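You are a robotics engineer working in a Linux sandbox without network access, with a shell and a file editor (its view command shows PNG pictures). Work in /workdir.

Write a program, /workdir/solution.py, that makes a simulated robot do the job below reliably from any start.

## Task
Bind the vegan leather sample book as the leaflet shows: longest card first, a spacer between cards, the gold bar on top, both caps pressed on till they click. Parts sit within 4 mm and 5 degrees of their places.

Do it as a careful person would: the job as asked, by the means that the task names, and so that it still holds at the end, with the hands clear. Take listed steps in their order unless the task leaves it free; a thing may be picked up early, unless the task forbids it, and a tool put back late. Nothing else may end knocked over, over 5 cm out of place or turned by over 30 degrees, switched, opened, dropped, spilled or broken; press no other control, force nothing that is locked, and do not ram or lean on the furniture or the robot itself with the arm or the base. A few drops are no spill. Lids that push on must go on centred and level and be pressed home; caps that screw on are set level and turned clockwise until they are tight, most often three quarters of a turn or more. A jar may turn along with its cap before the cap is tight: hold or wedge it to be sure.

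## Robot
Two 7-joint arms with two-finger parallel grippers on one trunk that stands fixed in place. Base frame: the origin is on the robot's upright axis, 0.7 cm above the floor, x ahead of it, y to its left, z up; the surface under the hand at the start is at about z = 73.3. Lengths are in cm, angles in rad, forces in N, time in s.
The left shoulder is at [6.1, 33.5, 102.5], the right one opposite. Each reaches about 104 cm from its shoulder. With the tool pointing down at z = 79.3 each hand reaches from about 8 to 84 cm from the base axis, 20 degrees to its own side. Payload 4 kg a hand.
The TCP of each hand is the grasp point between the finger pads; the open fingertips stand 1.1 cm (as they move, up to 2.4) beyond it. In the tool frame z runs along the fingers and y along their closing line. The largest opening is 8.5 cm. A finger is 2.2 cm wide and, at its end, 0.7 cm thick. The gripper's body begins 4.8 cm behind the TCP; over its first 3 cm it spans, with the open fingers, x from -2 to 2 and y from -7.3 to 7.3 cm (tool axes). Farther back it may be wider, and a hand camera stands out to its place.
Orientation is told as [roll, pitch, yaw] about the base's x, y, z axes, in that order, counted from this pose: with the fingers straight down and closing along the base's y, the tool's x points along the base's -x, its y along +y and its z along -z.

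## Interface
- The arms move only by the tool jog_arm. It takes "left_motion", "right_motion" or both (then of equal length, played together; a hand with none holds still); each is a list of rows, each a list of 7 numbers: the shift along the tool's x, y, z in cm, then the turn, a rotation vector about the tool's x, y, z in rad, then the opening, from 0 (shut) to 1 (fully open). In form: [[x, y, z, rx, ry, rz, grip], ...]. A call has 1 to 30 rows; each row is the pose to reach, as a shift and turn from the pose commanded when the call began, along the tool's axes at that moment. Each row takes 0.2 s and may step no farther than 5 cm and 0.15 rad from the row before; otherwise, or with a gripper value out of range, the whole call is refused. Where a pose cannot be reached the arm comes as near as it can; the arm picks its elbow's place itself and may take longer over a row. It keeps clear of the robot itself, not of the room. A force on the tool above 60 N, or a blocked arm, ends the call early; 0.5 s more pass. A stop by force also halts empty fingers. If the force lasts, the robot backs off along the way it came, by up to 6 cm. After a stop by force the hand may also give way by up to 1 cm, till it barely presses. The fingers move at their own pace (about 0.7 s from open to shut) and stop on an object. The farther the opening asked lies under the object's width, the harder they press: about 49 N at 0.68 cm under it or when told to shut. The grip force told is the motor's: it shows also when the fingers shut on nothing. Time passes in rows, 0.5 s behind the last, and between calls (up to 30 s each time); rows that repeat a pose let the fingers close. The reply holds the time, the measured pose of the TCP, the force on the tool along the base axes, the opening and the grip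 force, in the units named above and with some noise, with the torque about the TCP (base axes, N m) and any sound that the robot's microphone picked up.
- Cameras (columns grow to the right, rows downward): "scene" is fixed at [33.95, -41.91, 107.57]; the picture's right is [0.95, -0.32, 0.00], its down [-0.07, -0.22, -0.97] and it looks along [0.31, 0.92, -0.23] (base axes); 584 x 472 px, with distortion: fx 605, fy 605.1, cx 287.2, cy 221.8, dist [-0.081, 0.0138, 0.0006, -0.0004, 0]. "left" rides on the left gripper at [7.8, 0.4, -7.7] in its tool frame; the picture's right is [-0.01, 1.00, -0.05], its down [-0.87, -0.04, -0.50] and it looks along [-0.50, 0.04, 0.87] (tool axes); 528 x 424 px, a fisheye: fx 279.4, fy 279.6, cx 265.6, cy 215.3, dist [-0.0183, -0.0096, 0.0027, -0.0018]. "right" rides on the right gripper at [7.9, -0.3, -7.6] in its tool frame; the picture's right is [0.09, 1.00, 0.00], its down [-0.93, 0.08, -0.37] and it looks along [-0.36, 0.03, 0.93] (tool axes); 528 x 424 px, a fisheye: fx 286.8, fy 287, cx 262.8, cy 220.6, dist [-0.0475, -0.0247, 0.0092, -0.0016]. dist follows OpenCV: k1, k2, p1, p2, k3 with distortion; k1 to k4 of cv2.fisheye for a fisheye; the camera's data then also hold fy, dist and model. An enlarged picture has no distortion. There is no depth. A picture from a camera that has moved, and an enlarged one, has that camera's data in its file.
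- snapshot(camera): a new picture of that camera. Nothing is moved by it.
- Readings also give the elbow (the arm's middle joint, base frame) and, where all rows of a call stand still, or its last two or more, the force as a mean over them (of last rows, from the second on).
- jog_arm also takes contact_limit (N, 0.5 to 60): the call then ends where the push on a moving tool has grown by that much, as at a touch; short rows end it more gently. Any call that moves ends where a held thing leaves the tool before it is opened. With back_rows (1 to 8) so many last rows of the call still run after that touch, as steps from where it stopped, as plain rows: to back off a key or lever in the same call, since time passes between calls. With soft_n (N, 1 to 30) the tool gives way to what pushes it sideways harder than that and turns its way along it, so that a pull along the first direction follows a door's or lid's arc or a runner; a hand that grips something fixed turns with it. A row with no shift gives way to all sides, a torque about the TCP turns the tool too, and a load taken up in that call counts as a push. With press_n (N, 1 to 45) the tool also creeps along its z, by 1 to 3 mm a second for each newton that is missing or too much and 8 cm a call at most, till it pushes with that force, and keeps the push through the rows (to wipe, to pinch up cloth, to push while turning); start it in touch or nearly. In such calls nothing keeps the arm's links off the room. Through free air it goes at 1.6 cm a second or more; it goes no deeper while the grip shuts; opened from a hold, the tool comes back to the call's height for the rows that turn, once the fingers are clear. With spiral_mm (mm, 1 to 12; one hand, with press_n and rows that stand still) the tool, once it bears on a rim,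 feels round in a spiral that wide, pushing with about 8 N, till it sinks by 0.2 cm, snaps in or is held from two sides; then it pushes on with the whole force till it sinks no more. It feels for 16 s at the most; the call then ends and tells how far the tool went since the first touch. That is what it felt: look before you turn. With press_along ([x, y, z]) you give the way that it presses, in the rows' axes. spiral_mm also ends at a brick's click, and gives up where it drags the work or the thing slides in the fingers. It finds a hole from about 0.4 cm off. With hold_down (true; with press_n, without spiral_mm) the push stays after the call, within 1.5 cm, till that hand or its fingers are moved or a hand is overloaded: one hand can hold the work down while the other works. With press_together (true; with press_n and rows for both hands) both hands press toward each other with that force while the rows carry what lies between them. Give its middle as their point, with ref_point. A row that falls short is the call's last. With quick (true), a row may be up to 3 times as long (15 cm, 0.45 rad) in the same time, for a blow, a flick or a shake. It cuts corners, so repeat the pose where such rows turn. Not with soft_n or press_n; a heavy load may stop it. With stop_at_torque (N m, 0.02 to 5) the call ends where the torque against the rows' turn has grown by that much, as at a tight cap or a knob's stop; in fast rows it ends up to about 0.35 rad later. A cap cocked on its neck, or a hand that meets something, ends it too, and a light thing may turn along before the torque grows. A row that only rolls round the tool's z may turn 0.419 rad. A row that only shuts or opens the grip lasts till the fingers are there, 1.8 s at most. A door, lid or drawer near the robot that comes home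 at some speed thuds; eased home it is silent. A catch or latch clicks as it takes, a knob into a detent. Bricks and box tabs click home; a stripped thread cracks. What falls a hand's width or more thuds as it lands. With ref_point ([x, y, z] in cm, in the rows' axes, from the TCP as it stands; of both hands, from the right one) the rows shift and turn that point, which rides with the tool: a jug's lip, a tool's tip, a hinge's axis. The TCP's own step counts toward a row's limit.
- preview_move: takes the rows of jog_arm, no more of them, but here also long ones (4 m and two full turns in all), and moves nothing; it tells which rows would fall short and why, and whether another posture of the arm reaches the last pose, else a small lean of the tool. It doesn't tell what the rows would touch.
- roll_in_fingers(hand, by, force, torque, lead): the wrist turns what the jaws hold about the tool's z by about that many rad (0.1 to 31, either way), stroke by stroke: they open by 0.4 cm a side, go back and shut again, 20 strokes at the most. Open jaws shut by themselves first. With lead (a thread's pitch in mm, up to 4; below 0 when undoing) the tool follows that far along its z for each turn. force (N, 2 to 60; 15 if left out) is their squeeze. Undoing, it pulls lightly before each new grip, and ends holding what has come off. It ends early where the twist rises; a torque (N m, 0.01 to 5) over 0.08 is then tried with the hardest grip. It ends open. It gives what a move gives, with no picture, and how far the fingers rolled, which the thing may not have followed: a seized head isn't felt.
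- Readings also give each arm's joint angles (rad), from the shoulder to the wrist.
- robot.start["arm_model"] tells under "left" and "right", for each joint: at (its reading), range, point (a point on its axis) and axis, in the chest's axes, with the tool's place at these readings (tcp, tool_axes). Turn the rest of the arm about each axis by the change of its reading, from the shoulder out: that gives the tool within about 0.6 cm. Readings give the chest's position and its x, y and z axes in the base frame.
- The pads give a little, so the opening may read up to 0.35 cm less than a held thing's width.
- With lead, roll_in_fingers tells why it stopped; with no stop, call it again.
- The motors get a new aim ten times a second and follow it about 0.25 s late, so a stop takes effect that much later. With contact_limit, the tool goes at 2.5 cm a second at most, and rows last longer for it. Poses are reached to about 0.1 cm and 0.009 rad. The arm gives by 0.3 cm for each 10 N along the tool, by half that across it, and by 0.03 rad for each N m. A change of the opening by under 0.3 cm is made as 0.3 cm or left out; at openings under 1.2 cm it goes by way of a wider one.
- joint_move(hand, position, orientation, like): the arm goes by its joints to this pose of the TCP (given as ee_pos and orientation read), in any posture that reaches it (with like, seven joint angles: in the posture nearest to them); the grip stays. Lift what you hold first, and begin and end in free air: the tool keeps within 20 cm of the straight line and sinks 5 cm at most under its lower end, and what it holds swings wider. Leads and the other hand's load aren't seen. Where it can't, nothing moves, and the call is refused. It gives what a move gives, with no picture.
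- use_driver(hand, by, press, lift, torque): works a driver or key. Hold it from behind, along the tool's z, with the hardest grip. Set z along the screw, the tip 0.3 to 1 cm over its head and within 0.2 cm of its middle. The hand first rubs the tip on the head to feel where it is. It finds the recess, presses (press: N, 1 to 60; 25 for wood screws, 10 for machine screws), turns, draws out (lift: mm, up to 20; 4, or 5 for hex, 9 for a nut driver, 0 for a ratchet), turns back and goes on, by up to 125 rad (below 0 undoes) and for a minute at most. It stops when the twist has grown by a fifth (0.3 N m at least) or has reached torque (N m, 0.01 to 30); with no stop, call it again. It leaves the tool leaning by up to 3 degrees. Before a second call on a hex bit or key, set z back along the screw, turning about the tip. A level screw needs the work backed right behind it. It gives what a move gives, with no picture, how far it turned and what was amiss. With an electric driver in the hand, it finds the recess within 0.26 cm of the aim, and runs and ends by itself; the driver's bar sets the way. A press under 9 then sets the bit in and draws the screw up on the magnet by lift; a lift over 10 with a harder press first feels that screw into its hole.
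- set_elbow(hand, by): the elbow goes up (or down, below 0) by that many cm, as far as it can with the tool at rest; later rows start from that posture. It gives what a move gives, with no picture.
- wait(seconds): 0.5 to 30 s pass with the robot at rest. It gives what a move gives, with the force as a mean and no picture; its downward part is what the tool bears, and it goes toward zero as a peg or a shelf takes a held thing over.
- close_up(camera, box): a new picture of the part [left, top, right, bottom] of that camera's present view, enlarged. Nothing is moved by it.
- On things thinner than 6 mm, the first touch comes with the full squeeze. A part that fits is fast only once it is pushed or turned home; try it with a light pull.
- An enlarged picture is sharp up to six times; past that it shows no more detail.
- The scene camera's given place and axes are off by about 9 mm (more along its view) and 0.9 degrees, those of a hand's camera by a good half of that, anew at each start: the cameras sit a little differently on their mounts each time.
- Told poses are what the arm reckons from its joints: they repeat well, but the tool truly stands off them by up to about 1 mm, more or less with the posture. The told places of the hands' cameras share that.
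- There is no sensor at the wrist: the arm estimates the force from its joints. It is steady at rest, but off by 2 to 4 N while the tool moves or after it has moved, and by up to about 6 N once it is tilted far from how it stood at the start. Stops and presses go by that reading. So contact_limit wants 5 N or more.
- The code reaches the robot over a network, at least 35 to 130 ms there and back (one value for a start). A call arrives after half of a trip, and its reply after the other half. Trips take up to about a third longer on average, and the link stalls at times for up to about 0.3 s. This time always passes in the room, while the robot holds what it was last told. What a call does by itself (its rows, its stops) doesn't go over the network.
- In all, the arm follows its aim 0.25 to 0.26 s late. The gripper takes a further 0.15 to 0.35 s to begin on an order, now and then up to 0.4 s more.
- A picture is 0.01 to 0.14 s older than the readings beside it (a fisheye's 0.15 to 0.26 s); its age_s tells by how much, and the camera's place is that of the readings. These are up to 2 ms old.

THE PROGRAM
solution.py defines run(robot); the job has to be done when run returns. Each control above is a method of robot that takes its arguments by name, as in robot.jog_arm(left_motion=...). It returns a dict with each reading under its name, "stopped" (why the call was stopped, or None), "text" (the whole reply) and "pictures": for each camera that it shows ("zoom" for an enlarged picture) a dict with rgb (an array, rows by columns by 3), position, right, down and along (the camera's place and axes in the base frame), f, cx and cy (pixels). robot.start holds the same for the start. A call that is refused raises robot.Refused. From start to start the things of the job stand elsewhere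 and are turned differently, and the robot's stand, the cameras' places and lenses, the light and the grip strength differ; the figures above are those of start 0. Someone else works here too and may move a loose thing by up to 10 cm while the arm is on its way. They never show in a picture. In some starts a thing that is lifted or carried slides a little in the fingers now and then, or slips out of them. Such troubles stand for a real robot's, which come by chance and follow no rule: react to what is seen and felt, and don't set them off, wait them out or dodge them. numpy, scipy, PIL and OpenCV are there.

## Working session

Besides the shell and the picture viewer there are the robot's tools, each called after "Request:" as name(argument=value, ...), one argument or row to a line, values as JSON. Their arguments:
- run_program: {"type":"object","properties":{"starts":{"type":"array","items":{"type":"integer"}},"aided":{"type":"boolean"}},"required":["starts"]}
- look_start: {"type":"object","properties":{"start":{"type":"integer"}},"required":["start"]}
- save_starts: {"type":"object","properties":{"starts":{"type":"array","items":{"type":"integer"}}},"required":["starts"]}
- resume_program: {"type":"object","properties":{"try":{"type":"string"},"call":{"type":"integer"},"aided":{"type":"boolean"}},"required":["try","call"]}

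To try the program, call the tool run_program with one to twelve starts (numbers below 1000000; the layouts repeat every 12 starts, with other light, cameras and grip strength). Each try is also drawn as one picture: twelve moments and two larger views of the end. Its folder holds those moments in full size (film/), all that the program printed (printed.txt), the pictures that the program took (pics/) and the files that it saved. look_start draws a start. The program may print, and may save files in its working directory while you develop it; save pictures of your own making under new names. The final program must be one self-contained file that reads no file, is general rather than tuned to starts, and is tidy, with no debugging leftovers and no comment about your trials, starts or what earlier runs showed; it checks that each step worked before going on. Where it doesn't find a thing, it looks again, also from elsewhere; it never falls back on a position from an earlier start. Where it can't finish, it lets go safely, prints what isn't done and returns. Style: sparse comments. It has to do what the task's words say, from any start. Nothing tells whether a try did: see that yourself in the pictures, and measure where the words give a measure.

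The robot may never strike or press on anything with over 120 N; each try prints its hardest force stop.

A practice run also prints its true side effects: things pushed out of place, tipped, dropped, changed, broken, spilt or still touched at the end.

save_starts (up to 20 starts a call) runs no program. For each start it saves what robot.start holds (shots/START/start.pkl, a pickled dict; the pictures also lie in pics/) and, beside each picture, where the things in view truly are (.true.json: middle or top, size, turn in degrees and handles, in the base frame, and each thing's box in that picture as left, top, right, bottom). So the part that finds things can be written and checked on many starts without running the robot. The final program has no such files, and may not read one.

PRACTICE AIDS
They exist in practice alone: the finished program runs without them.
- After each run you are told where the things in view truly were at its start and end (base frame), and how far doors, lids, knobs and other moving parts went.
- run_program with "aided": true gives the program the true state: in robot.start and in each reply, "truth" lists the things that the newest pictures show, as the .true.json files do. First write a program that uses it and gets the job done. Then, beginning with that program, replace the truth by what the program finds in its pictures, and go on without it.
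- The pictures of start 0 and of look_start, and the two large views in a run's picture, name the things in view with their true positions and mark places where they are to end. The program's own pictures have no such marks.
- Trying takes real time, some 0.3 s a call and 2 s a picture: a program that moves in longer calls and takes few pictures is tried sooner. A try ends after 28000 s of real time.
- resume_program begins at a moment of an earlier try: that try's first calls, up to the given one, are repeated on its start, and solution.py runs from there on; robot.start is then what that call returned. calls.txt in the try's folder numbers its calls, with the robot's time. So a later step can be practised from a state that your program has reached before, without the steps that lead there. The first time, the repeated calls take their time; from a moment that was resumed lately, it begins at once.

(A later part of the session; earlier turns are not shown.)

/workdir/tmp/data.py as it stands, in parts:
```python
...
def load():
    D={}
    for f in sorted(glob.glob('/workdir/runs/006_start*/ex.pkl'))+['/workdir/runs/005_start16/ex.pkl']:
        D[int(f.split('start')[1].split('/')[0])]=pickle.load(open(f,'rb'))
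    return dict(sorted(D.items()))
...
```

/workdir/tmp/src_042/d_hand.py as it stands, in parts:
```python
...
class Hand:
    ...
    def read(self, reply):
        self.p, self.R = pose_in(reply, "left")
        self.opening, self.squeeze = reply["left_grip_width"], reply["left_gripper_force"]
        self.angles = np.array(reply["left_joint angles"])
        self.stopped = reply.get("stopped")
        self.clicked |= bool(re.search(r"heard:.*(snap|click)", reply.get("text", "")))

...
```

Request:
run_program(
  starts=[160,161,162,163,164,165,166,167,168,169,170,171],
)

```text
start 160: the program ran to its end; ended at 840 s after 568 calls; force stops 0; side effects: none; picture: runs/043_start160/film.png
truly, at the start (base frame, cm): sample book base middle [81.1, 36.5, 78.3], turned -105.0 degrees; cork sample card middle [83.8, 63.4, 76.3], turned -101.0 degrees; spacer strip middle [55.0, 46.9, 76.2], turned 178.0 degrees; vinyl sample card middle [76.6, 23.3, 76.3], turned -93.0 degrees; spacer strip middle [55.5, 42.3, 76.2], turned 22.0 degrees; pineapple sample card middle [76.9, 14.8, 76.3], turned -93.0 degrees; spacer strip middle [55.5, 37.6, 76.2], turned -7.0 degrees; grape sample card middle [84.1, 54.6, 76.3], turned -101.0 degrees; spacer strip middle [56.0, 32.4, 76.2], turned 177.0 degrees; cactus sample card middle [60.9, 24.2, 76.3], turned -93.0 degrees; spacer strip middle [63.1, 47.9, 76.2], turned 166.0 degrees; mushroom sample card middle [69.6, 66.2, 76.3], turned -101.0 degrees; spacer strip middle [63.0, 42.6, 76.2], turned -179.0 degrees; algae sample card middle [61.7, 15.5, 76.3], turned -93.0 degrees; spacer strip middle [64.0, 38.0, 76.2], turned 12.0 degrees; apple sample card middle [69.2, 57.5, 76.3], turned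 -101.0 degrees
truly, at the end (base frame, cm): sample book base middle [81.1, 36.5, 78.3], turned -105.0 degrees; cork sample card middle [80.9, 36.5, 76.6], turned -105.0 degrees; spacer strip middle [87.7, 34.7, 77.3], turned -105.0 degrees; vinyl sample card middle [81.6, 36.4, 77.2], turned -105.0 degrees; spacer strip middle [87.7, 34.7, 80.2], turned -105.0 degrees; pineapple sample card middle [82.3, 36.2, 77.7], turned -105.0 degrees; spacer strip middle [87.7, 34.7, 78.5], turned 75.0 degrees; grape sample card middle [82.9, 36.0, 78.3], turned -105.0 degrees; spacer strip middle [87.7, 34.7, 77.9], turned -105.0 degrees; cactus sample card middle [83.6, 35.8, 78.9], turned -105.0 degrees; spacer strip middle [87.7, 34.7, 79.1], turned -105.0 degrees; mushroom sample card middle [84.3, 35.7, 79.5], turned -105.0 degrees; spacer strip middle [87.7, 34.7, 79.6], turned -105.0 degrees; algae sample card middle [84.9, 35.4, 80.0], turned -105.0 degrees; spacer strip middle [87.6, 34.6, 76.7], turned 76.0 degrees; apple sample card middle [85.6, 35.3, 80.6], turned -105.0 degrees
The book is bound and both caps have clicked.

start 161: the program ran to its end; ended at 792 s after 565 calls; force stops 0; side effects: none; picture: runs/043_start161/film.png
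truly, at the start (base frame, cm): sample book base middle [75.2, 43.6, 77.5], turned -86.0 degrees; cork sample card middle [71.0, 72.6, 75.6], turned -86.0 degrees; spacer strip middle [53.3, 52.5, 75.4], turned 177.0 degrees; vinyl sample card middle [74.3, 30.0, 75.6], turned -94.0 degrees; spacer strip middle [53.9, 47.6, 75.4], turned -17.0 degrees; pineapple sample card middle [74.3, 21.2, 75.6], turned -94.0 degrees; spacer strip middle [54.3, 43.1, 75.4], turned 179.0 degrees; grape sample card middle [73.7, 64.1, 75.6], turned -86.0 degrees; spacer strip middle [54.9, 38.4, 75.4], turned -175.0 degrees; cactus sample card middle [57.9, 31.2, 75.7], turned -94.0 degrees; spacer strip middle [60.9, 53.2, 75.4], turned -159.0 degrees; mushroom sample card middle [56.0, 71.6, 75.6], turned -86.0 degrees; spacer strip middle [61.0, 48.8, 75.4], turned 1.0 degrees; algae sample card middle [58.6, 22.4, 75.6], turned -94.0 degrees; spacer strip middle [61.8, 43.8, 75.4], turned -177.0 degrees; apple sample card middle [57.9, 63.0, 75.6], turned -86.0 degrees
truly, at the end (base frame, cm): sample book base middle [75.3, 43.6, 77.5], turned -86.0 degrees; cork sample card middle [75.2, 43.6, 75.7], turned -86.0 degrees; spacer strip middle [82.1, 44.1, 77.6], turned 94.0 degrees; vinyl sample card middle [75.9, 43.6, 76.3], turned -86.0 degrees; spacer strip middle [82.1, 44.0, 75.9], turned 94.0 degrees; pineapple sample card middle [76.6, 43.7, 76.9], turned -86.0 degrees; spacer strip middle [82.2, 44.1, 78.2], turned -86.0 degrees; grape sample card middle [77.2, 43.7, 77.4], turned -86.0 degrees; spacer strip middle [82.2, 44.1, 78.8], turned -86.0 degrees; cactus sample card middle [77.9, 43.8, 78.0], turned -86.0 degrees; spacer strip middle [82.1, 44.1,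 77.0], turned -86.0 degrees; mushroom sample card middle [78.6, 43.8, 78.6], turned -86.0 degrees; spacer strip middle [82.2, 44.1, 76.4], turned -86.0 degrees; algae sample card middle [79.3, 43.8, 79.2], turned -86.0 degrees; spacer strip middle [82.2, 44.0, 79.3], turned 95.0 degrees; apple sample card middle [80.0, 43.9, 79.8], turned -86.0 degrees
The book is bound and both caps have clicked.

start 162: the program ran to its end; ended at 841 s after 561 calls; force stops 0; side effects: none; picture: runs/043_start162/film.png
truly, at the start (base frame, cm): sample book base middle [74.8, 40.9, 77.4], turned -75.0 degrees; cork sample card middle [70.9, 65.2, 75.6], turned -93.0 degrees; spacer strip middle [53.0, 50.8, 75.6], turned -5.0 degrees; vinyl sample card middle [70.4, 24.3, 75.6], turned -100.0 degrees; spacer strip middle [52.4, 46.3, 75.6], turned 177.0 degrees; pineapple sample card middle [69.5, 15.0, 75.6], turned -100.0 degrees; spacer strip middle [52.0, 41.4, 75.6], turned -173.0 degrees; grape sample card middle [72.4, 55.8, 75.6], turned -93.0 degrees; spacer strip middle [52.0, 36.6, 75.6], turned -20.0 degrees; cactus sample card middle [55.7, 26.8, 75.6], turned -100.0 degrees; spacer strip middle [59.7, 50.2, 75.6], turned 174.0 degrees; mushroom sample card middle [57.3, 65.9, 75.6], turned -93.0 degrees; spacer strip middle [59.2, 45.5, 75.6], turned 168.0 degrees; algae sample card middle [55.4, 17.4, 75.6], turned -100.0 degrees; spacer strip middle [58.9, 40.3, 75.6], turned -2.0 degrees; apple sample card middle [58.1, 56.5, 75.6], turned -93.0 degrees
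truly, at the end (base frame, cm): sample book base middle [74.9, 40.9, 77.4], turned -75.0 degrees; cork sample card middle [74.8, 40.8, 75.8], turned -74.0 degrees; spacer strip middle [81.0, 42.5, 76.4], turned -74.0 degrees; vinyl sample card middle [75.4, 41.0, 76.3], turned -74.0 degrees; spacer strip middle [81.0, 42.6, 78.0], turned 106.0 degrees; pineapple sample card middle [76.1, 41.2, 76.8], turned -74.0 degrees; spacer strip middle [80.9, 42.5, 77.0], turned 105.0 degrees; grape sample card middle [76.6, 41.4, 77.3], turned -74.0 degrees; spacer strip middle [80.9, 42.5, 79.1], turned -74.0 degrees; cactus sample card middle [77.2, 41.5, 77.8], turned -74.0 degrees; spacer strip middle [81.0, 42.6, 75.9], turned 106.0 degrees; mushroom sample card middle [77.9, 41.6, 78.4], turned -74.0 degrees; spacer strip middle [81.0, 42.5, 78.5], turned 106.0 degrees; algae sample card middle [78.5, 41.8, 78.9], turned -74.0 degrees; spacer strip middle [81.0, 42.6, 77.5], turned -74.0 degrees; apple sample card middle [79.1, 42.0, 79.4], turned -74.0 degrees
The book is bound and both caps have clicked.

start 163: the program ran to its end; ended at 765 s after 536 calls; force stops 0; side effects: none; picture: runs/043_start163/film.png
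truly, at the start (base frame, cm): sample book base middle [76.4, 45.9, 77.4], turned -165.0 degrees; cork sample card middle [68.5, 75.3, 75.7], turned -81.0 degrees; spacer strip middle [49.4, 53.2, 75.5], turned -155.0 degrees; vinyl sample card middle [65.5, 31.1, 75.7], turned -85.0 degrees; spacer strip middle [50.5, 47.7, 75.5], turned -168.0 degrees; pineapple sample card middle [66.9, 22.0, 75.7], turned -85.0 degrees; spacer strip middle [51.2, 43.6, 75.5], turned 19.0 degrees; grape sample card middle [71.9, 66.6, 75.7], turned -81.0 degrees; spacer strip middle [52.6, 38.6, 75.5], turned -11.0 degrees; cactus sample card middle [49.2, 29.7, 75.7], turned -85.0 degrees; spacer strip middle [57.0, 55.0, 75.5], turned 178.0 degrees; mushroom sample card middle [53.7, 73.0, 75.7], turned -81.0 degrees; spacer strip middle [57.8, 50.0, 75.5], turned -176.0 degrees; algae sample card middle [51.3, 20.7, 75.7], turned -85.0 degrees; spacer strip middle [58.8, 45.0, 75.5], turned 13.0 degrees; apple sample card middle [56.4, 64.2, 75.7], turned -81.0 degrees
truly, at the end (base frame, cm): sample book base middle [76.4, 45.9, 77.4], turned -165.0 degrees; cork sample card middle [76.4, 46.0, 75.8], turned -165.0 degrees; spacer strip middle [78.1, 39.8, 78.0], turned -165.0 degrees; vinyl sample card middle [76.6, 45.4, 76.3], turned -165.0 degrees; spacer strip middle [78.1, 39.8, 76.4], turned -165.0 degrees; pineapple sample card middle [76.8, 44.8, 76.8], turned -165.0 degrees; spacer strip middle [78.0, 39.8, 77.0], turned 15.0 degrees; grape sample card middle [76.9, 44.2, 77.3], turned -165.0 degrees; spacer strip middle [78.1, 39.8, 79.1], turned 15.0 degrees; cactus sample card middle [77.1, 43.5, 77.9], turned -165.0 degrees; spacer strip middle [78.0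, 39.8, 78.6], turned -165.0 degrees; mushroom sample card middle [77.2, 42.9, 78.4], turned -165.0 degrees; spacer strip middle [78.1, 39.8, 77.5], turned -166.0 degrees; algae sample card middle [77.4, 42.3, 78.9], turned -165.0 degrees; spacer strip middle [78.1, 39.8, 75.9], turned 15.0 degrees; apple sample card middle [77.6, 41.7, 79.5], turned -165.0 degrees
The book is bound and both caps have clicked.

start 164: the program ran to its end; ended at 815 s after 546 calls; force stops 0; side effects: none; picture: runs/043_start164/film.png
truly, at the start (base frame, cm): sample book base middle [71.4, 50.2, 78.6], turned -175.0 degrees; cork sample card middle [66.9, 73.2, 76.9], turned -93.0 degrees; spacer strip middle [45.3, 54.8, 76.8], turned 24.0 degrees; vinyl sample card middle [69.1, 35.5, 76.9], turned -80.0 degrees; spacer strip middle [47.2, 50.3, 76.8], turned 14.0 degrees; pineapple sample card middle [71.3, 27.1, 76.9], turned -80.0 degrees; spacer strip middle [49.0, 44.6, 76.8], turned 20.0 degrees; grape sample card middle [68.5, 64.5, 76.9], turned -93.0 degrees; spacer strip middle [50.8, 39.7, 76.8], turned 18.0 degrees; cactus sample card middle [53.8, 32.8, 76.9], turned -80.0 degrees; spacer strip middle [51.5, 57.6, 76.8], turned -163.0 degrees; mushroom sample card middle [52.7, 73.9, 76.9], turned -93.0 degrees; spacer strip middle [53.7, 52.6, 76.8], turned 41.0 degrees; algae sample card middle [56.6, 24.5, 76.9], turned -80.0 degrees; spacer strip middle [55.7, 47.2, 76.8], turned -137.0 degrees; apple sample card middle [53.6, 65.2, 76.9], turned -93.0 degrees
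truly, at the end (base frame, cm): sample book base middle [71.4, 50.1, 78.6], turned -175.0 degrees; cork sample card middle [71.4, 50.2, 77.0], turned -175.0 degrees; spacer strip middle [71.9, 44.0, 79.7], turned 4.0 degrees; vinyl sample card middle [71.4, 49.6, 77.5], turned -175.0 degrees; spacer strip middle [71.9, 43.9, 77.6], turned 5.0 degrees; pineapple sample card middle [71.5, 49.0, 78.0], turned -176.0 degrees; spacer strip middle [71.9, 44.0, 79.2], turned 5.0 degrees; grape sample card middle [71.6, 48.4, 78.5], turned -175.0 degrees; spacer strip middle [71.9, 44.0, 78.2], turned 5.0 degrees; cactus sample card middle [71.6, 47.8, 79.0], turned -175.0 degrees; spacer strip middle [71.9, 43.9, 80.3], turned -176.0 degrees; mushroom sample card middle [71.7, 47.2, 79.6], turned -175.0 degrees; spacer strip middle [71.9, 44.0, 77.1], turned 5.0 degrees; algae sample card middle [71.7, 46.5, 80.1], turned -176.0 degrees; spacer strip middle [71.9, 44.0, 78.7], turned -175.0 degrees; apple sample card middle [71.7, 45.9, 80.6], turned -176.0 degrees
The book is bound and both caps have clicked.

start 165: the program ran to its end; ended at 764 s after 539 calls; force stops 0; side effects: none; picture: runs/043_start165/film.png
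truly, at the start (base frame, cm): sample book base middle [66.9, 51.9, 77.3], turned -103.0 degrees; cork sample card middle [70.0, 78.5, 75.7], turned -91.0 degrees; spacer strip middle [43.1, 58.9, 75.5], turned 9.0 degrees; vinyl sample card middle [70.2, 34.6, 75.7], turned -85.0 degrees; spacer strip middle [42.9, 53.7, 75.5], turned -12.0 degrees; pineapple sample card middle [71.8, 25.0, 75.7], turned -85.0 degrees; spacer strip middle [42.3, 48.7, 75.5], turned -7.0 degrees; grape sample card middle [71.6, 68.8, 75.7], turned -91.0 degrees; spacer strip middle [42.3, 43.8, 75.5], turned -4.0 degrees; cactus sample card middle [55.7, 33.2, 75.7], turned -85.0 degrees; spacer strip middle [50.6, 58.3, 75.5], turned -173.0 degrees; mushroom sample card middle [56.6, 78.7, 75.7], turned -91.0 degrees; spacer strip middle [50.4, 53.3, 75.5], turned 24.0 degrees; algae sample card middle [57.9, 23.7, 75.7], turned -85.0 degrees; spacer strip middle [49.3, 48.4, 75.5], turned -176.0 degrees; apple sample card middle [57.7, 69.0, 75.7], turned -91.0 degrees
truly, at the end (base frame, cm): sample book base middle [67.0, 51.8, 77.3], turned -102.0 degrees; cork sample card middle [66.9, 51.9, 75.7], turned -102.0 degrees; spacer strip middle [73.0, 50.5, 76.4], turned 78.0 degrees; vinyl sample card middle [67.5, 51.7, 76.2], turned -102.0 degrees; spacer strip middle [73.0, 50.5, 77.4], turned 78.0 degrees; pineapple sample card middle [68.1, 51.5, 76.7], turned -102.0 degrees; spacer strip middle [73.1, 50.5, 79.0], turned 78.0 degrees; grape sample card middle [68.7, 51.4, 77.3], turned -102.0 degrees; spacer strip middle [73.1, 50.5, 78.0], turned 78.0 degrees; cactus sample card middle [69.3, 51.3, 77.8], turned -102.0 degrees; spacer strip middle [73.1, 50.5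, 76.9], turned -102.0 degrees; mushroom sample card middle [69.9, 51.2, 78.3], turned -102.0 degrees; spacer strip middle [73.0, 50.5, 75.8], turned 78.0 degrees; algae sample card middle [70.6, 51.0, 78.8], turned -102.0 degrees; spacer strip middle [73.0, 50.5, 78.5], turned -102.0 degrees; apple sample card middle [71.2, 50.9, 79.4], turned -102.0 degrees
The book is bound and both caps have clicked.

start 166: the program ran to its end; ended at 859 s after 597 calls; force stops 0; side effects: none; picture: runs/043_start166/film.png
truly, at the start (base frame, cm): sample book base middle [68.4, 55.4, 78.4], turned -86.0 degrees; cork sample card middle [70.0, 79.2, 76.4], turned -86.0 degrees; spacer strip middle [43.8, 58.4, 76.4], turned -172.0 degrees; vinyl sample card middle [69.3, 38.4, 76.4], turned -84.0 degrees; spacer strip middle [43.8, 53.2, 76.4], turned 174.0 degrees; pineapple sample card middle [70.8, 29.7, 76.4], turned -84.0 degrees; spacer strip middle [44.4, 48.5, 76.4], turned 2.0 degrees; grape sample card middle [72.5, 70.5, 76.4], turned -86.0 degrees; spacer strip middle [44.6, 44.3, 76.4], turned 170.0 degrees; cactus sample card middle [54.5, 37.0, 76.4], turned -84.0 degrees; spacer strip middle [50.9, 58.4, 76.4], turned 178.0 degrees; mushroom sample card middle [56.4, 78.2, 76.4], turned -86.0 degrees; spacer strip middle [51.4, 54.3, 76.4], turned 2.0 degrees; algae sample card middle [56.6, 28.3, 76.4], turned -84.0 degrees; spacer strip middle [51.5, 49.3, 76.4], turned 5.0 degrees; apple sample card middle [58.2, 69.5, 76.4], turned -86.0 degrees
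truly, at the end (base frame, cm): sample book base middle [68.5, 55.4, 78.4], turned -86.0 degrees; cork sample card middle [68.4, 55.4, 76.7], turned -86.0 degrees; spacer strip middle [75.3, 55.9, 80.3], turned -86.0 degrees; vinyl sample card middle [69.1, 55.4, 77.3], turned -86.0 degrees; spacer strip middle [75.3, 55.9, 77.4], turned 94.0 degrees; pineapple sample card middle [69.8, 55.5, 77.8], turned -86.0 degrees; spacer strip middle [75.3, 55.9, 78.5], turned -87.0 degrees; grape sample card middle [70.5, 55.5, 78.4], turned -86.0 degrees; spacer strip middle [75.3, 55.9, 79.7], turned -86.0 degrees; cactus sample card middle [71.1, 55.6, 78.9], turned -86.0 degrees; spacer strip middle [75.3, 55.9, 79.1], turned 94.0 degrees; mushroom sample card middle [71.8, 55.6, 79.5], turned -86.0 degrees; spacer strip middle [75.3, 55.9, 76.8], turned -86.0 degrees; algae sample card middle [72.5, 55.7, 80.1], turned -86.0 degrees; spacer strip middle [75.3, 55.8, 78.0], turned 94.0 degrees; apple sample card middle [73.2, 55.7, 80.7], turned -86.0 degrees
The book is bound and both caps have clicked.

start 167: the program ran to its end; ended at 718 s after 527 calls; force stops 0; side effects: none; picture: runs/043_start167/film.png
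truly, at the start (base frame, cm): sample book base middle [70.0, 46.5, 78.0], turned -101.0 degrees; cork sample card middle [64.7, 73.6, 76.6], turned -96.0 degrees; spacer strip middle [45.8, 53.8, 76.3], turned 11.0 degrees; vinyl sample card middle [68.6, 31.7, 76.6], turned -87.0 degrees; spacer strip middle [46.9, 49.1, 76.3], turned 14.0 degrees; pineapple sample card middle [69.6, 22.4, 76.6], turned -87.0 degrees; spacer strip middle [48.1, 43.6, 76.3], turned -157.0 degrees; grape sample card middle [65.5, 64.0, 76.6], turned -96.0 degrees; spacer strip middle [48.3, 38.3, 76.3], turned 20.0 degrees; cactus sample card middle [53.9, 31.0, 76.6], turned -87.0 degrees; spacer strip middle [53.1, 54.9, 76.3], turned -10.0 degrees; mushroom sample card middle [51.3, 75.1, 76.6], turned -96.0 degrees; spacer strip middle [53.8, 50.1, 76.3], turned 32.0 degrees; algae sample card middle [55.5, 21.7, 76.6], turned -87.0 degrees; spacer strip middle [55.6, 44.9, 76.3], turned 35.0 degrees; apple sample card middle [51.4, 65.6, 76.6], turned -96.0 degrees
truly, at the end (base frame, cm): sample book base middle [70.0, 46.4, 78.0], turned -102.0 degrees; cork sample card middle [69.9, 46.4, 76.4], turned -102.0 degrees; spacer strip middle [75.9, 45.2, 78.1], turned 78.0 degrees; vinyl sample card middle [70.5, 46.4, 76.9], turned -102.0 degrees; spacer strip middle [75.9, 45.1, 79.7], turned 78.0 degrees; pineapple sample card middle [71.1, 46.1, 77.5], turned -102.0 degrees; spacer strip middle [75.9, 45.2, 77.1], turned -102.0 degrees; grape sample card middle [71.7, 46.0, 78.0], turned -102.0 degrees; spacer strip middle [75.9, 45.2, 77.6], turned 78.0 degrees; cactus sample card middle [72.3, 45.9, 78.5], turned -102.0 degrees; spacer strip middle [76.0, 45.2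, 78.6], turned 78.0 degrees; mushroom sample card middle [72.8, 45.8, 79.0], turned -102.0 degrees; spacer strip middle [75.9, 45.1, 79.1], turned 78.0 degrees; algae sample card middle [73.5, 45.7, 79.5], turned -102.0 degrees; spacer strip middle [75.9, 45.2, 76.6], turned 78.0 degrees; apple sample card middle [74.1, 45.5, 80.0], turned -102.0 degrees
The book is bound and both caps have clicked.

start 168: the program ran to its end; ended at 765 s after 532 calls; force stops 0; side effects: none; picture: runs/043_start168/film.png
truly, at the start (base frame, cm): sample book base middle [80.7, 35.2, 76.9], turned -86.0 degrees; cork sample card middle [74.2, 61.5, 75.3], turned -111.0 degrees; spacer strip middle [60.4, 45.5, 75.2], turned -23.0 degrees; vinyl sample card middle [71.4, 20.1, 75.3], turned -107.0 degrees; spacer strip middle [58.8, 41.4, 75.2], turned -16.0 degrees; pineapple sample card middle [69.3, 11.1, 75.3], turned -107.0 degrees; spacer strip middle [57.0, 37.3, 75.2], turned -11.0 degrees; grape sample card middle [72.7, 52.2, 75.3], turned -111.0 degrees; spacer strip middle [55.4, 32.4, 75.2], turned 174.0 degrees; cactus sample card middle [57.1, 24.5, 75.3], turned -107.0 degrees; spacer strip middle [67.2, 42.8, 75.2], turned -12.0 degrees; mushroom sample card middle [61.4, 66.4, 75.3], turned -111.0 degrees; spacer strip middle [65.0, 38.4, 75.2], turned 164.0 degrees; algae sample card middle [55.6, 15.3, 75.3], turned -107.0 degrees; spacer strip middle [63.4, 33.9, 75.2], turned 147.0 degrees; apple sample card middle [59.2, 57.4, 75.3], turned -111.0 degrees
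truly, at the end (base frame, cm): sample book base middle [80.8, 35.3, 76.9], turned -86.0 degrees; cork sample card middle [80.7, 35.3, 75.3], turned -86.0 degrees; spacer strip middle [87.1, 35.7, 75.4], turned -86.0 degrees; vinyl sample card middle [81.3, 35.3, 75.8], turned -86.0 degrees; spacer strip middle [87.1, 35.7, 78.1], turned -86.0 degrees; pineapple sample card middle [81.9, 35.3, 76.4], turned -86.0 degrees; spacer strip middle [87.2, 35.7, 76.5], turned -86.0 degrees; grape sample card middle [82.6, 35.4, 76.9], turned -86.0 degrees; spacer strip middle [87.1, 35.7, 78.7], turned 94.0 degrees; cactus sample card middle [83.2, 35.5, 77.4], turned -86.0 degrees; spacer strip middle [87.1, 35.8, 76.0], turned -86.0 degrees; mushroom sample card middle [83.9, 35.5, 78.0], turned -86.0 degrees; spacer strip middle [87.2, 35.7, 77.6], turned 94.0 degrees; algae sample card middle [84.5, 35.5, 78.5], turned -86.0 degrees; spacer strip middle [87.2, 35.7, 77.1], turned 94.0 degrees; apple sample card middle [85.1, 35.6, 79.1], turned -86.0 degrees
The book is bound and both caps have clicked.

start 169: the program ran to its end; ended at 784 s after 557 calls; force stops 0; side effects: none; picture: runs/043_start169/film.png
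truly, at the start (base frame, cm): sample book base middle [76.3, 41.0, 78.1], turned -83.0 degrees; cork sample card middle [71.2, 65.7, 76.6], turned -89.0 degrees; spacer strip middle [54.2, 48.8, 76.5], turned -16.0 degrees; vinyl sample card middle [69.9, 22.0, 76.6], turned -103.0 degrees; spacer strip middle [52.6, 43.6, 76.5], turned -20.0 degrees; pineapple sample card middle [68.4, 13.1, 76.6], turned -103.0 degrees; spacer strip middle [51.0, 39.2, 76.5], turned -34.0 degrees; grape sample card middle [73.3, 56.7, 76.6], turned -89.0 degrees; spacer strip middle [49.6, 34.9, 76.5], turned -2.0 degrees; cactus sample card middle [55.6, 25.3, 76.6], turned -103.0 degrees; spacer strip middle [61.2, 46.4, 76.5], turned 147.0 degrees; mushroom sample card middle [57.8, 65.4, 76.6], turned -89.0 degrees; spacer strip middle [59.5, 42.1, 76.5], turned -14.0 degrees; algae sample card middle [54.8, 16.3, 76.6], turned -103.0 degrees; spacer strip middle [57.6, 36.9, 76.5], turned 172.0 degrees; apple sample card middle [59.2, 56.4, 76.6], turned -89.0 degrees
truly, at the end (base frame, cm): sample book base middle [76.3, 41.0, 78.1], turned -83.0 degrees; cork sample card middle [76.2, 41.0, 76.6], turned -83.0 degrees; spacer strip middle [82.3, 41.7, 77.2], turned -83.0 degrees; vinyl sample card middle [76.8, 41.1, 77.1], turned -83.0 degrees; spacer strip middle [82.3, 41.7, 78.7], turned -83.0 degrees; pineapple sample card middle [77.4, 41.1, 77.6], turned -83.0 degrees; spacer strip middle [82.3, 41.7, 79.3], turned 97.0 degrees; grape sample card middle [78.1, 41.2, 78.1], turned -83.0 degrees; spacer strip middle [82.3, 41.7, 77.7], turned -83.0 degrees; cactus sample card middle [78.7, 41.2, 78.6], turned -83.0 degrees; spacer strip middle [82.3, 41.7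, 76.7], turned 98.0 degrees; mushroom sample card middle [79.2, 41.3, 79.1], turned -83.0 degrees; spacer strip middle [82.3, 41.7, 78.2], turned -83.0 degrees; algae sample card middle [79.8, 41.4, 79.6], turned -83.0 degrees; spacer strip middle [82.4, 41.7, 79.8], turned 97.0 degrees; apple sample card middle [80.4, 41.5, 80.1], turned -83.0 degrees
The book is bound and both caps have clicked.

start 170: the program ran to its end; ended at 830 s after 547 calls; force stops 0; side effects: none; picture: runs/043_start170/film.png
truly, at the start (base frame, cm): sample book base middle [71.7, 49.5, 77.4], turned -109.0 degrees; cork sample card middle [67.7, 73.0, 75.6], turned -93.0 degrees; spacer strip middle [48.5, 55.5, 75.3], turned -153.0 degrees; vinyl sample card middle [68.8, 31.6, 75.6], turned -84.0 degrees; spacer strip middle [48.6, 49.8, 75.3], turned 164.0 degrees; pineapple sample card middle [70.4, 22.3, 75.6], turned -84.0 degrees; spacer strip middle [48.3, 45.0, 75.3], turned 175.0 degrees; grape sample card middle [69.3, 63.5, 75.6], turned -93.0 degrees; spacer strip middle [48.0, 39.3, 75.3], turned 179.0 degrees; cactus sample card middle [52.1, 29.9, 75.6], turned -84.0 degrees; spacer strip middle [56.2, 55.5, 75.3], turned 171.0 degrees; mushroom sample card middle [52.4, 73.7, 75.6], turned -93.0 degrees; spacer strip middle [56.4, 50.1, 75.3], turned 5.0 degrees; algae sample card middle [54.4, 20.7, 75.6], turned -84.0 degrees; spacer strip middle [56.3, 44.2, 75.3], turned 174.0 degrees; apple sample card middle [53.3, 64.3, 75.6], turned -93.0 degrees
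truly, at the end (base frame, cm): sample book base middle [71.7, 49.6, 77.4], turned -109.0 degrees; cork sample card middle [71.6, 49.6, 75.7], turned -109.0 degrees; spacer strip middle [78.0, 47.4, 75.8], turned 71.0 degrees; vinyl sample card middle [72.2, 49.3, 76.2], turned -109.0 degrees; spacer strip middle [78.1, 47.4, 78.1], turned -109.0 degrees; pineapple sample card middle [72.8, 49.2, 76.8], turned -109.0 degrees; spacer strip middle [78.1, 47.4, 76.4], turned -109.0 degrees; grape sample card middle [73.5, 48.9, 77.3], turned -109.0 degrees; spacer strip middle [78.0, 47.4, 79.2], turned -109.0 degrees; cactus sample card middle [74.1, 48.7, 77.9], turned -109.0 degrees; spacer strip middle [78.0, 47.4, 77.5], turned -109.0 degrees; mushroom sample card middle [74.8, 48.5, 78.4], turned -109.0 degrees; spacer strip middle [78.0, 47.4, 78.6], turned 71.0 degrees; algae sample card middle [75.4, 48.3, 79.0], turned -109.0 degrees; spacer strip middle [78.0, 47.4, 76.9], turned -109.0 degrees; apple sample card middle [76.0, 48.1, 79.6], turned -109.0 degrees
The book is bound and both caps have clicked.

start 171: the program ran to its end; ended at 818 s after 573 calls; force stops 0; side effects: none; picture: runs/043_start171/film.png
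truly, at the start (base frame, cm): sample book base middle [69.3, 52.2, 77.5], turned -75.0 degrees; cork sample card middle [55.6, 79.7, 75.9], turned -70.0 degrees; spacer strip middle [47.2, 56.1, 76.0], turned -154.0 degrees; vinyl sample card middle [69.6, 37.0, 75.9], turned -78.0 degrees; spacer strip middle [48.5, 51.6, 76.0], turned -164.0 degrees; pineapple sample card middle [72.1, 28.9, 75.9], turned -78.0 degrees; spacer strip middle [48.7, 46.9, 76.0], turned 7.0 degrees; grape sample card middle [60.5, 72.5, 75.9], turned -70.0 degrees; spacer strip middle [49.0, 42.6, 76.0], turned -4.0 degrees; cactus sample card middle [53.4, 33.6, 75.9], turned -78.0 degrees; spacer strip middle [55.4, 57.0, 76.0], turned 155.0 degrees; mushroom sample card middle [41.3, 74.4, 75.9], turned -70.0 degrees; spacer strip middle [55.4, 53.0, 76.0], turned -22.0 degrees; algae sample card middle [56.5, 25.6, 75.9], turned -78.0 degrees; spacer strip middle [56.3, 48.3, 76.0], turned -16.0 degrees; apple sample card middle [45.6, 67.0, 75.9], turned -70.0 degrees
truly, at the end (base frame, cm): sample book base middle [69.5, 52.2, 77.5], turned -75.0 degrees; cork sample card middle [69.4, 52.2, 76.0], turned -75.0 degrees; spacer strip middle [75.3, 53.8, 77.6], turned -75.0 degrees; vinyl sample card middle [69.9, 52.3, 76.5], turned -75.0 degrees; spacer strip middle [75.3, 53.8, 79.2], turned -75.0 degrees; pineapple sample card middle [70.5, 52.5, 77.0], turned -75.0 degrees; spacer strip middle [75.3, 53.8, 78.2], turned -75.0 degrees; grape sample card middle [71.1, 52.6, 77.5], turned -75.0 degrees; spacer strip middle [75.2, 53.8, 78.7], turned -75.0 degrees; cactus sample card middle [71.7, 52.8, 78.0], turned -75.0 degrees; spacer strip middle [75.3, 53.8,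 76.1], turned 105.0 degrees; mushroom sample card middle [72.3, 52.9, 78.5], turned -75.0 degrees; spacer strip middle [75.2, 53.8, 76.6], turned -75.0 degrees; algae sample card middle [72.9, 53.1, 79.0], turned -75.0 degrees; spacer strip middle [75.3, 53.8, 77.1], turned -75.0 degrees; apple sample card middle [73.5, 53.3, 79.5], turned -75.0 degrees
The book is bound and both caps have clicked.
```

View /workdir/runs/043_start166/film.png

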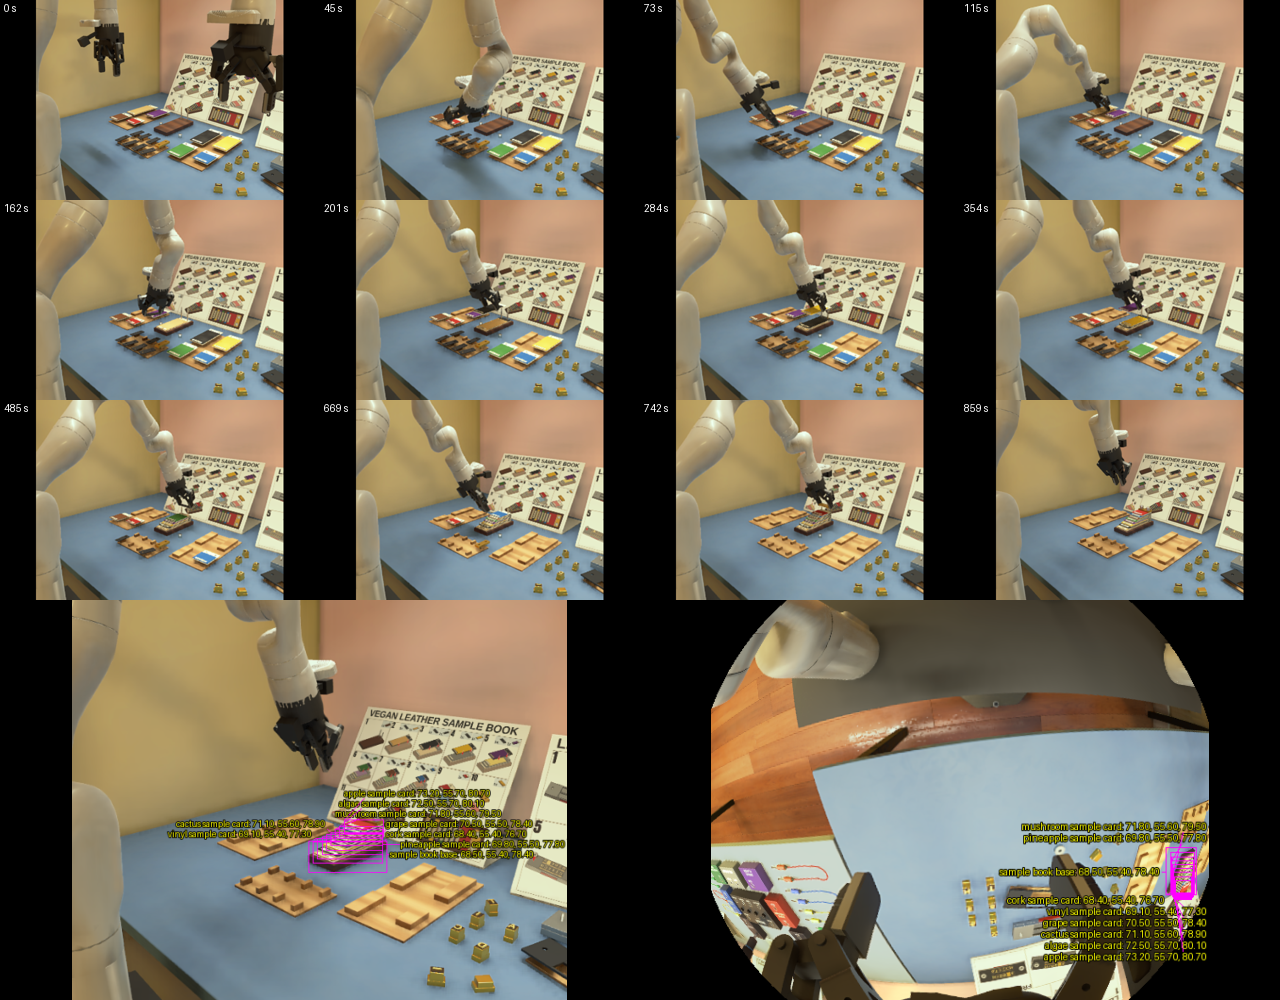

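```bash
cd /workdir && ls runs/043_start166 runs/043_start166/film && ls runs/043_start166/pics | tail -6 && tail -32 runs/043_start166/calls.txt | cut -c1-220; cat runs/043_start166/printed.txt
```

```text
runs/043_start166:
calls.txt
film
film.png
pics
printed.txt
solution.py

runs/043_start166/film:
00_0s.png
01_45s.png
02_73s.png
03_115s.png
04_162s.png
05_201s.png
06_284s.png
07_354s.png
08_485s.png
09_669s.png
10_742s.png
11_859s.png
630_zoom.json
630_zoom.png
633_zoom.json
633_zoom.png
641_zoom.json
641_zoom.png
566 811.1 s joint_move
567 812.2 s wait
568 812.2 s close_up
569 814.8 s joint_move
570 815.9 s wait
571 816.0 s close_up
572 820.3 s joint_move
573 821.3 s wait
574 821.4 s close_up
575 824.1 s joint_move
576 826.3 s joint_move
577 827.4 s wait
578 827.4 s close_up
579 831.6 s jog_arm
580 832.6 s wait
581 832.7 s close_up
582 833.5 s jog_arm
583 835.2 s jog_arm
584 837.0 s jog_arm
585 839.2 s jog_arm
586 841.4 s joint_move
587 843.6 s joint_move
588 844.7 s wait
589 844.8 s close_up
590 846.1 s jog_arm
591 848.3 s jog_arm
592 850.2 s jog_arm
593 852.1 s jog_arm
594 853.2 s wait
595 854.8 s jog_arm
596 855.9 s jog_arm
597 858.9 s jog_arm
The book is bound and both caps have clicked.
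```

```bash
cd /workdir && cat > tmp/endm.py <<'E'
import glob,json,sys,numpy as np
from PIL import Image,ImageDraw
P={160:(87.7,34.7,81),161:(82.2,44.1,80.2),162:(81,42.5,79.8),163:(78.1,39.8,79.9),164:(71.9,44,81),165:(73,50.5,79.8),166:(75.3,55.9,81.1),167:(75.9,45.2,80.4),168:(87.1,35.7,79.5),169:(82.3,41.7,80.5),170:(78,47.4,80),171:(75.3,53.8,79.9)}
c=json.load(open('start0/pics/000_scene.json'))
S=380
M=Image.new('RGB',(4*S,3*S))
for i,(s,p) in enumerate(P.items()):
    f=sorted(glob.glob(f'runs/043_start{s}/film/*.png'))[-1]
    js=sorted(glob.glob(f'runs/043_start{s}/pics/*scene.json'))
    cc=json.load(open(js[0])) if js else c
    im=Image.open(f).convert('RGB')
    q=(np.array(p)-cc['position'])@np.column_stack([cc[k] for k in('right','down','along')])
    u=(np.array([cc['cx'],cc['cy']])+cc['f']*q[:2]/q[2])*im.size[0]/584
    h=48*im.size[0]/584
    t=im.crop((int(u[0]-h*1.2),int(u[1]-h*.8),int(u[0]+h*.8),int(u[1]+h*1.2))).resize((S,S),Image.LANCZOS)
    ImageDraw.Draw(t).text((4,4),str(s),fill='red')
    M.paste(t,(i%4*S,i//4*S))
print(im.size,len(js))
M.save('tmp/ends043.png')
E
python3 tmp/endm.py
```

```text
(640, 400) 1
```

View /workdir/tmp/ends043.png

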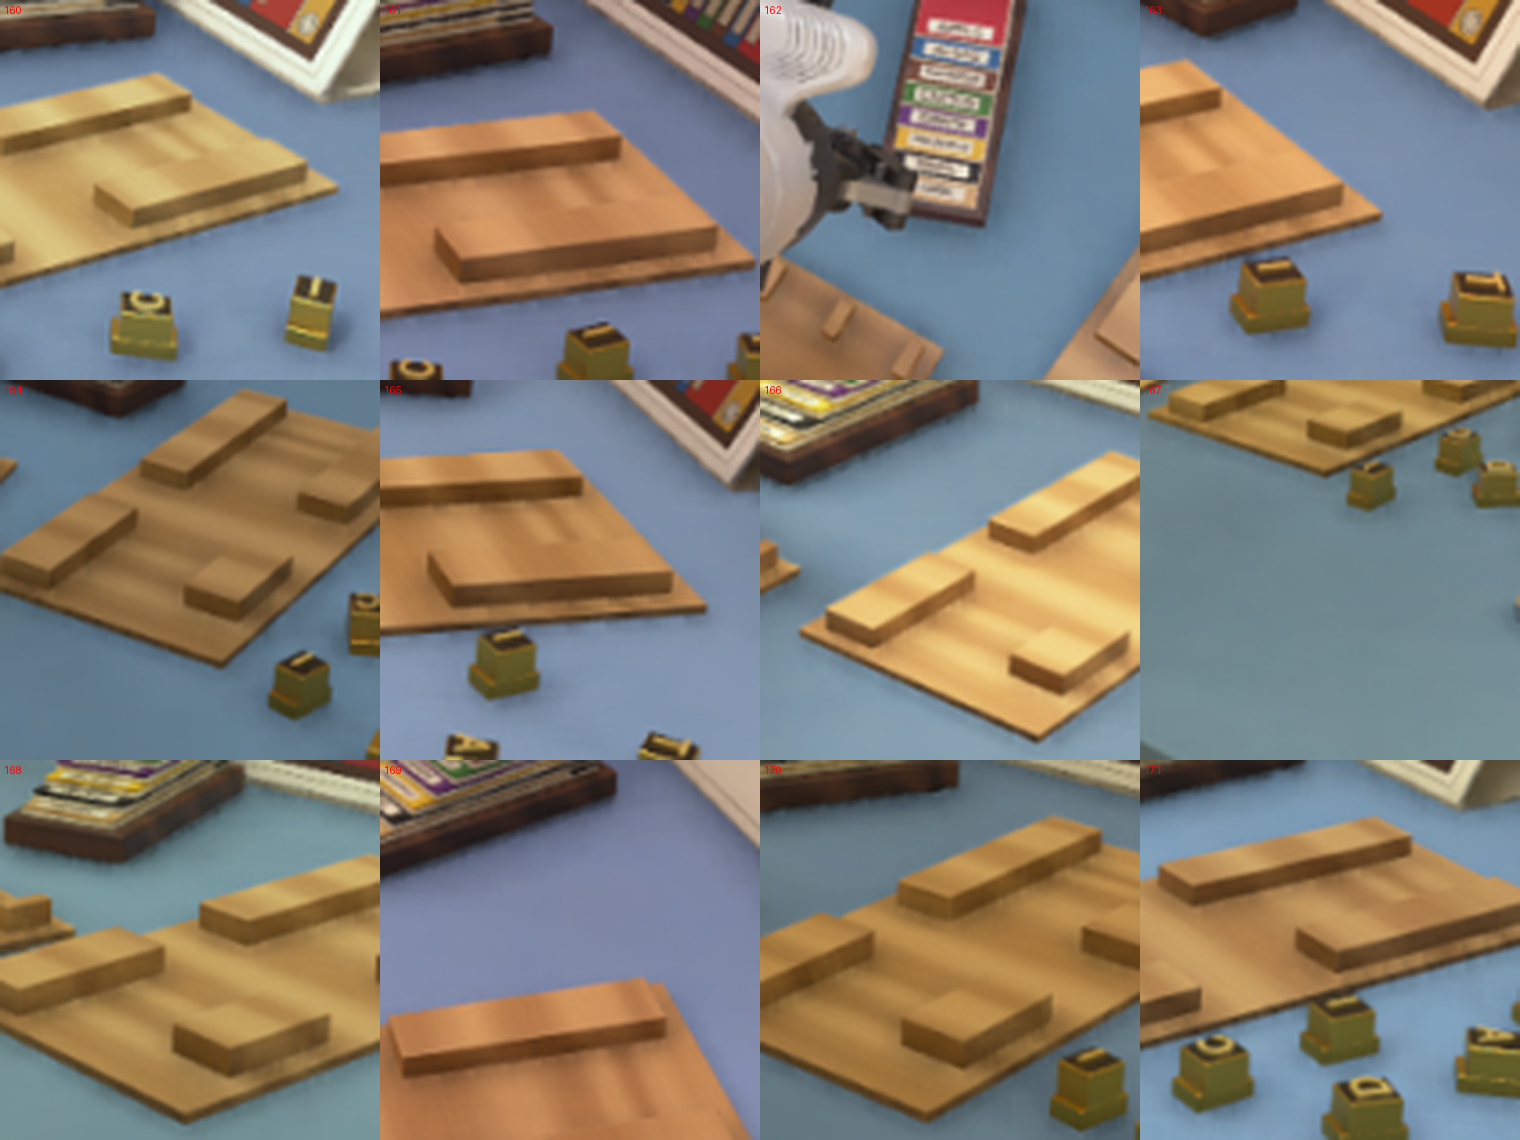

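```bash
cd /workdir && python3 - <<'E'
s=open('tmp/endm.py').read()
s=s.replace("u=(np.array([cc['cx'],cc['cy']])+cc['f']*q[:2]/q[2])*im.size[0]/584","W,H=Image.open(js[0][:-4]+'png').size; k=min(640/W,400/H); u=(np.array([cc['cx'],cc['cy']])+cc['f']*q[:2]/q[2])*k+[(640-W*k)/2,(400-H*k)/2]")
s=s.replace("h=48*im.size[0]/584","h=9*cc['f']/q[2]*k")
open('tmp/endm.py','w').write(s)
E
python3 tmp/endm.py
```

```text
(640, 400) 1
```

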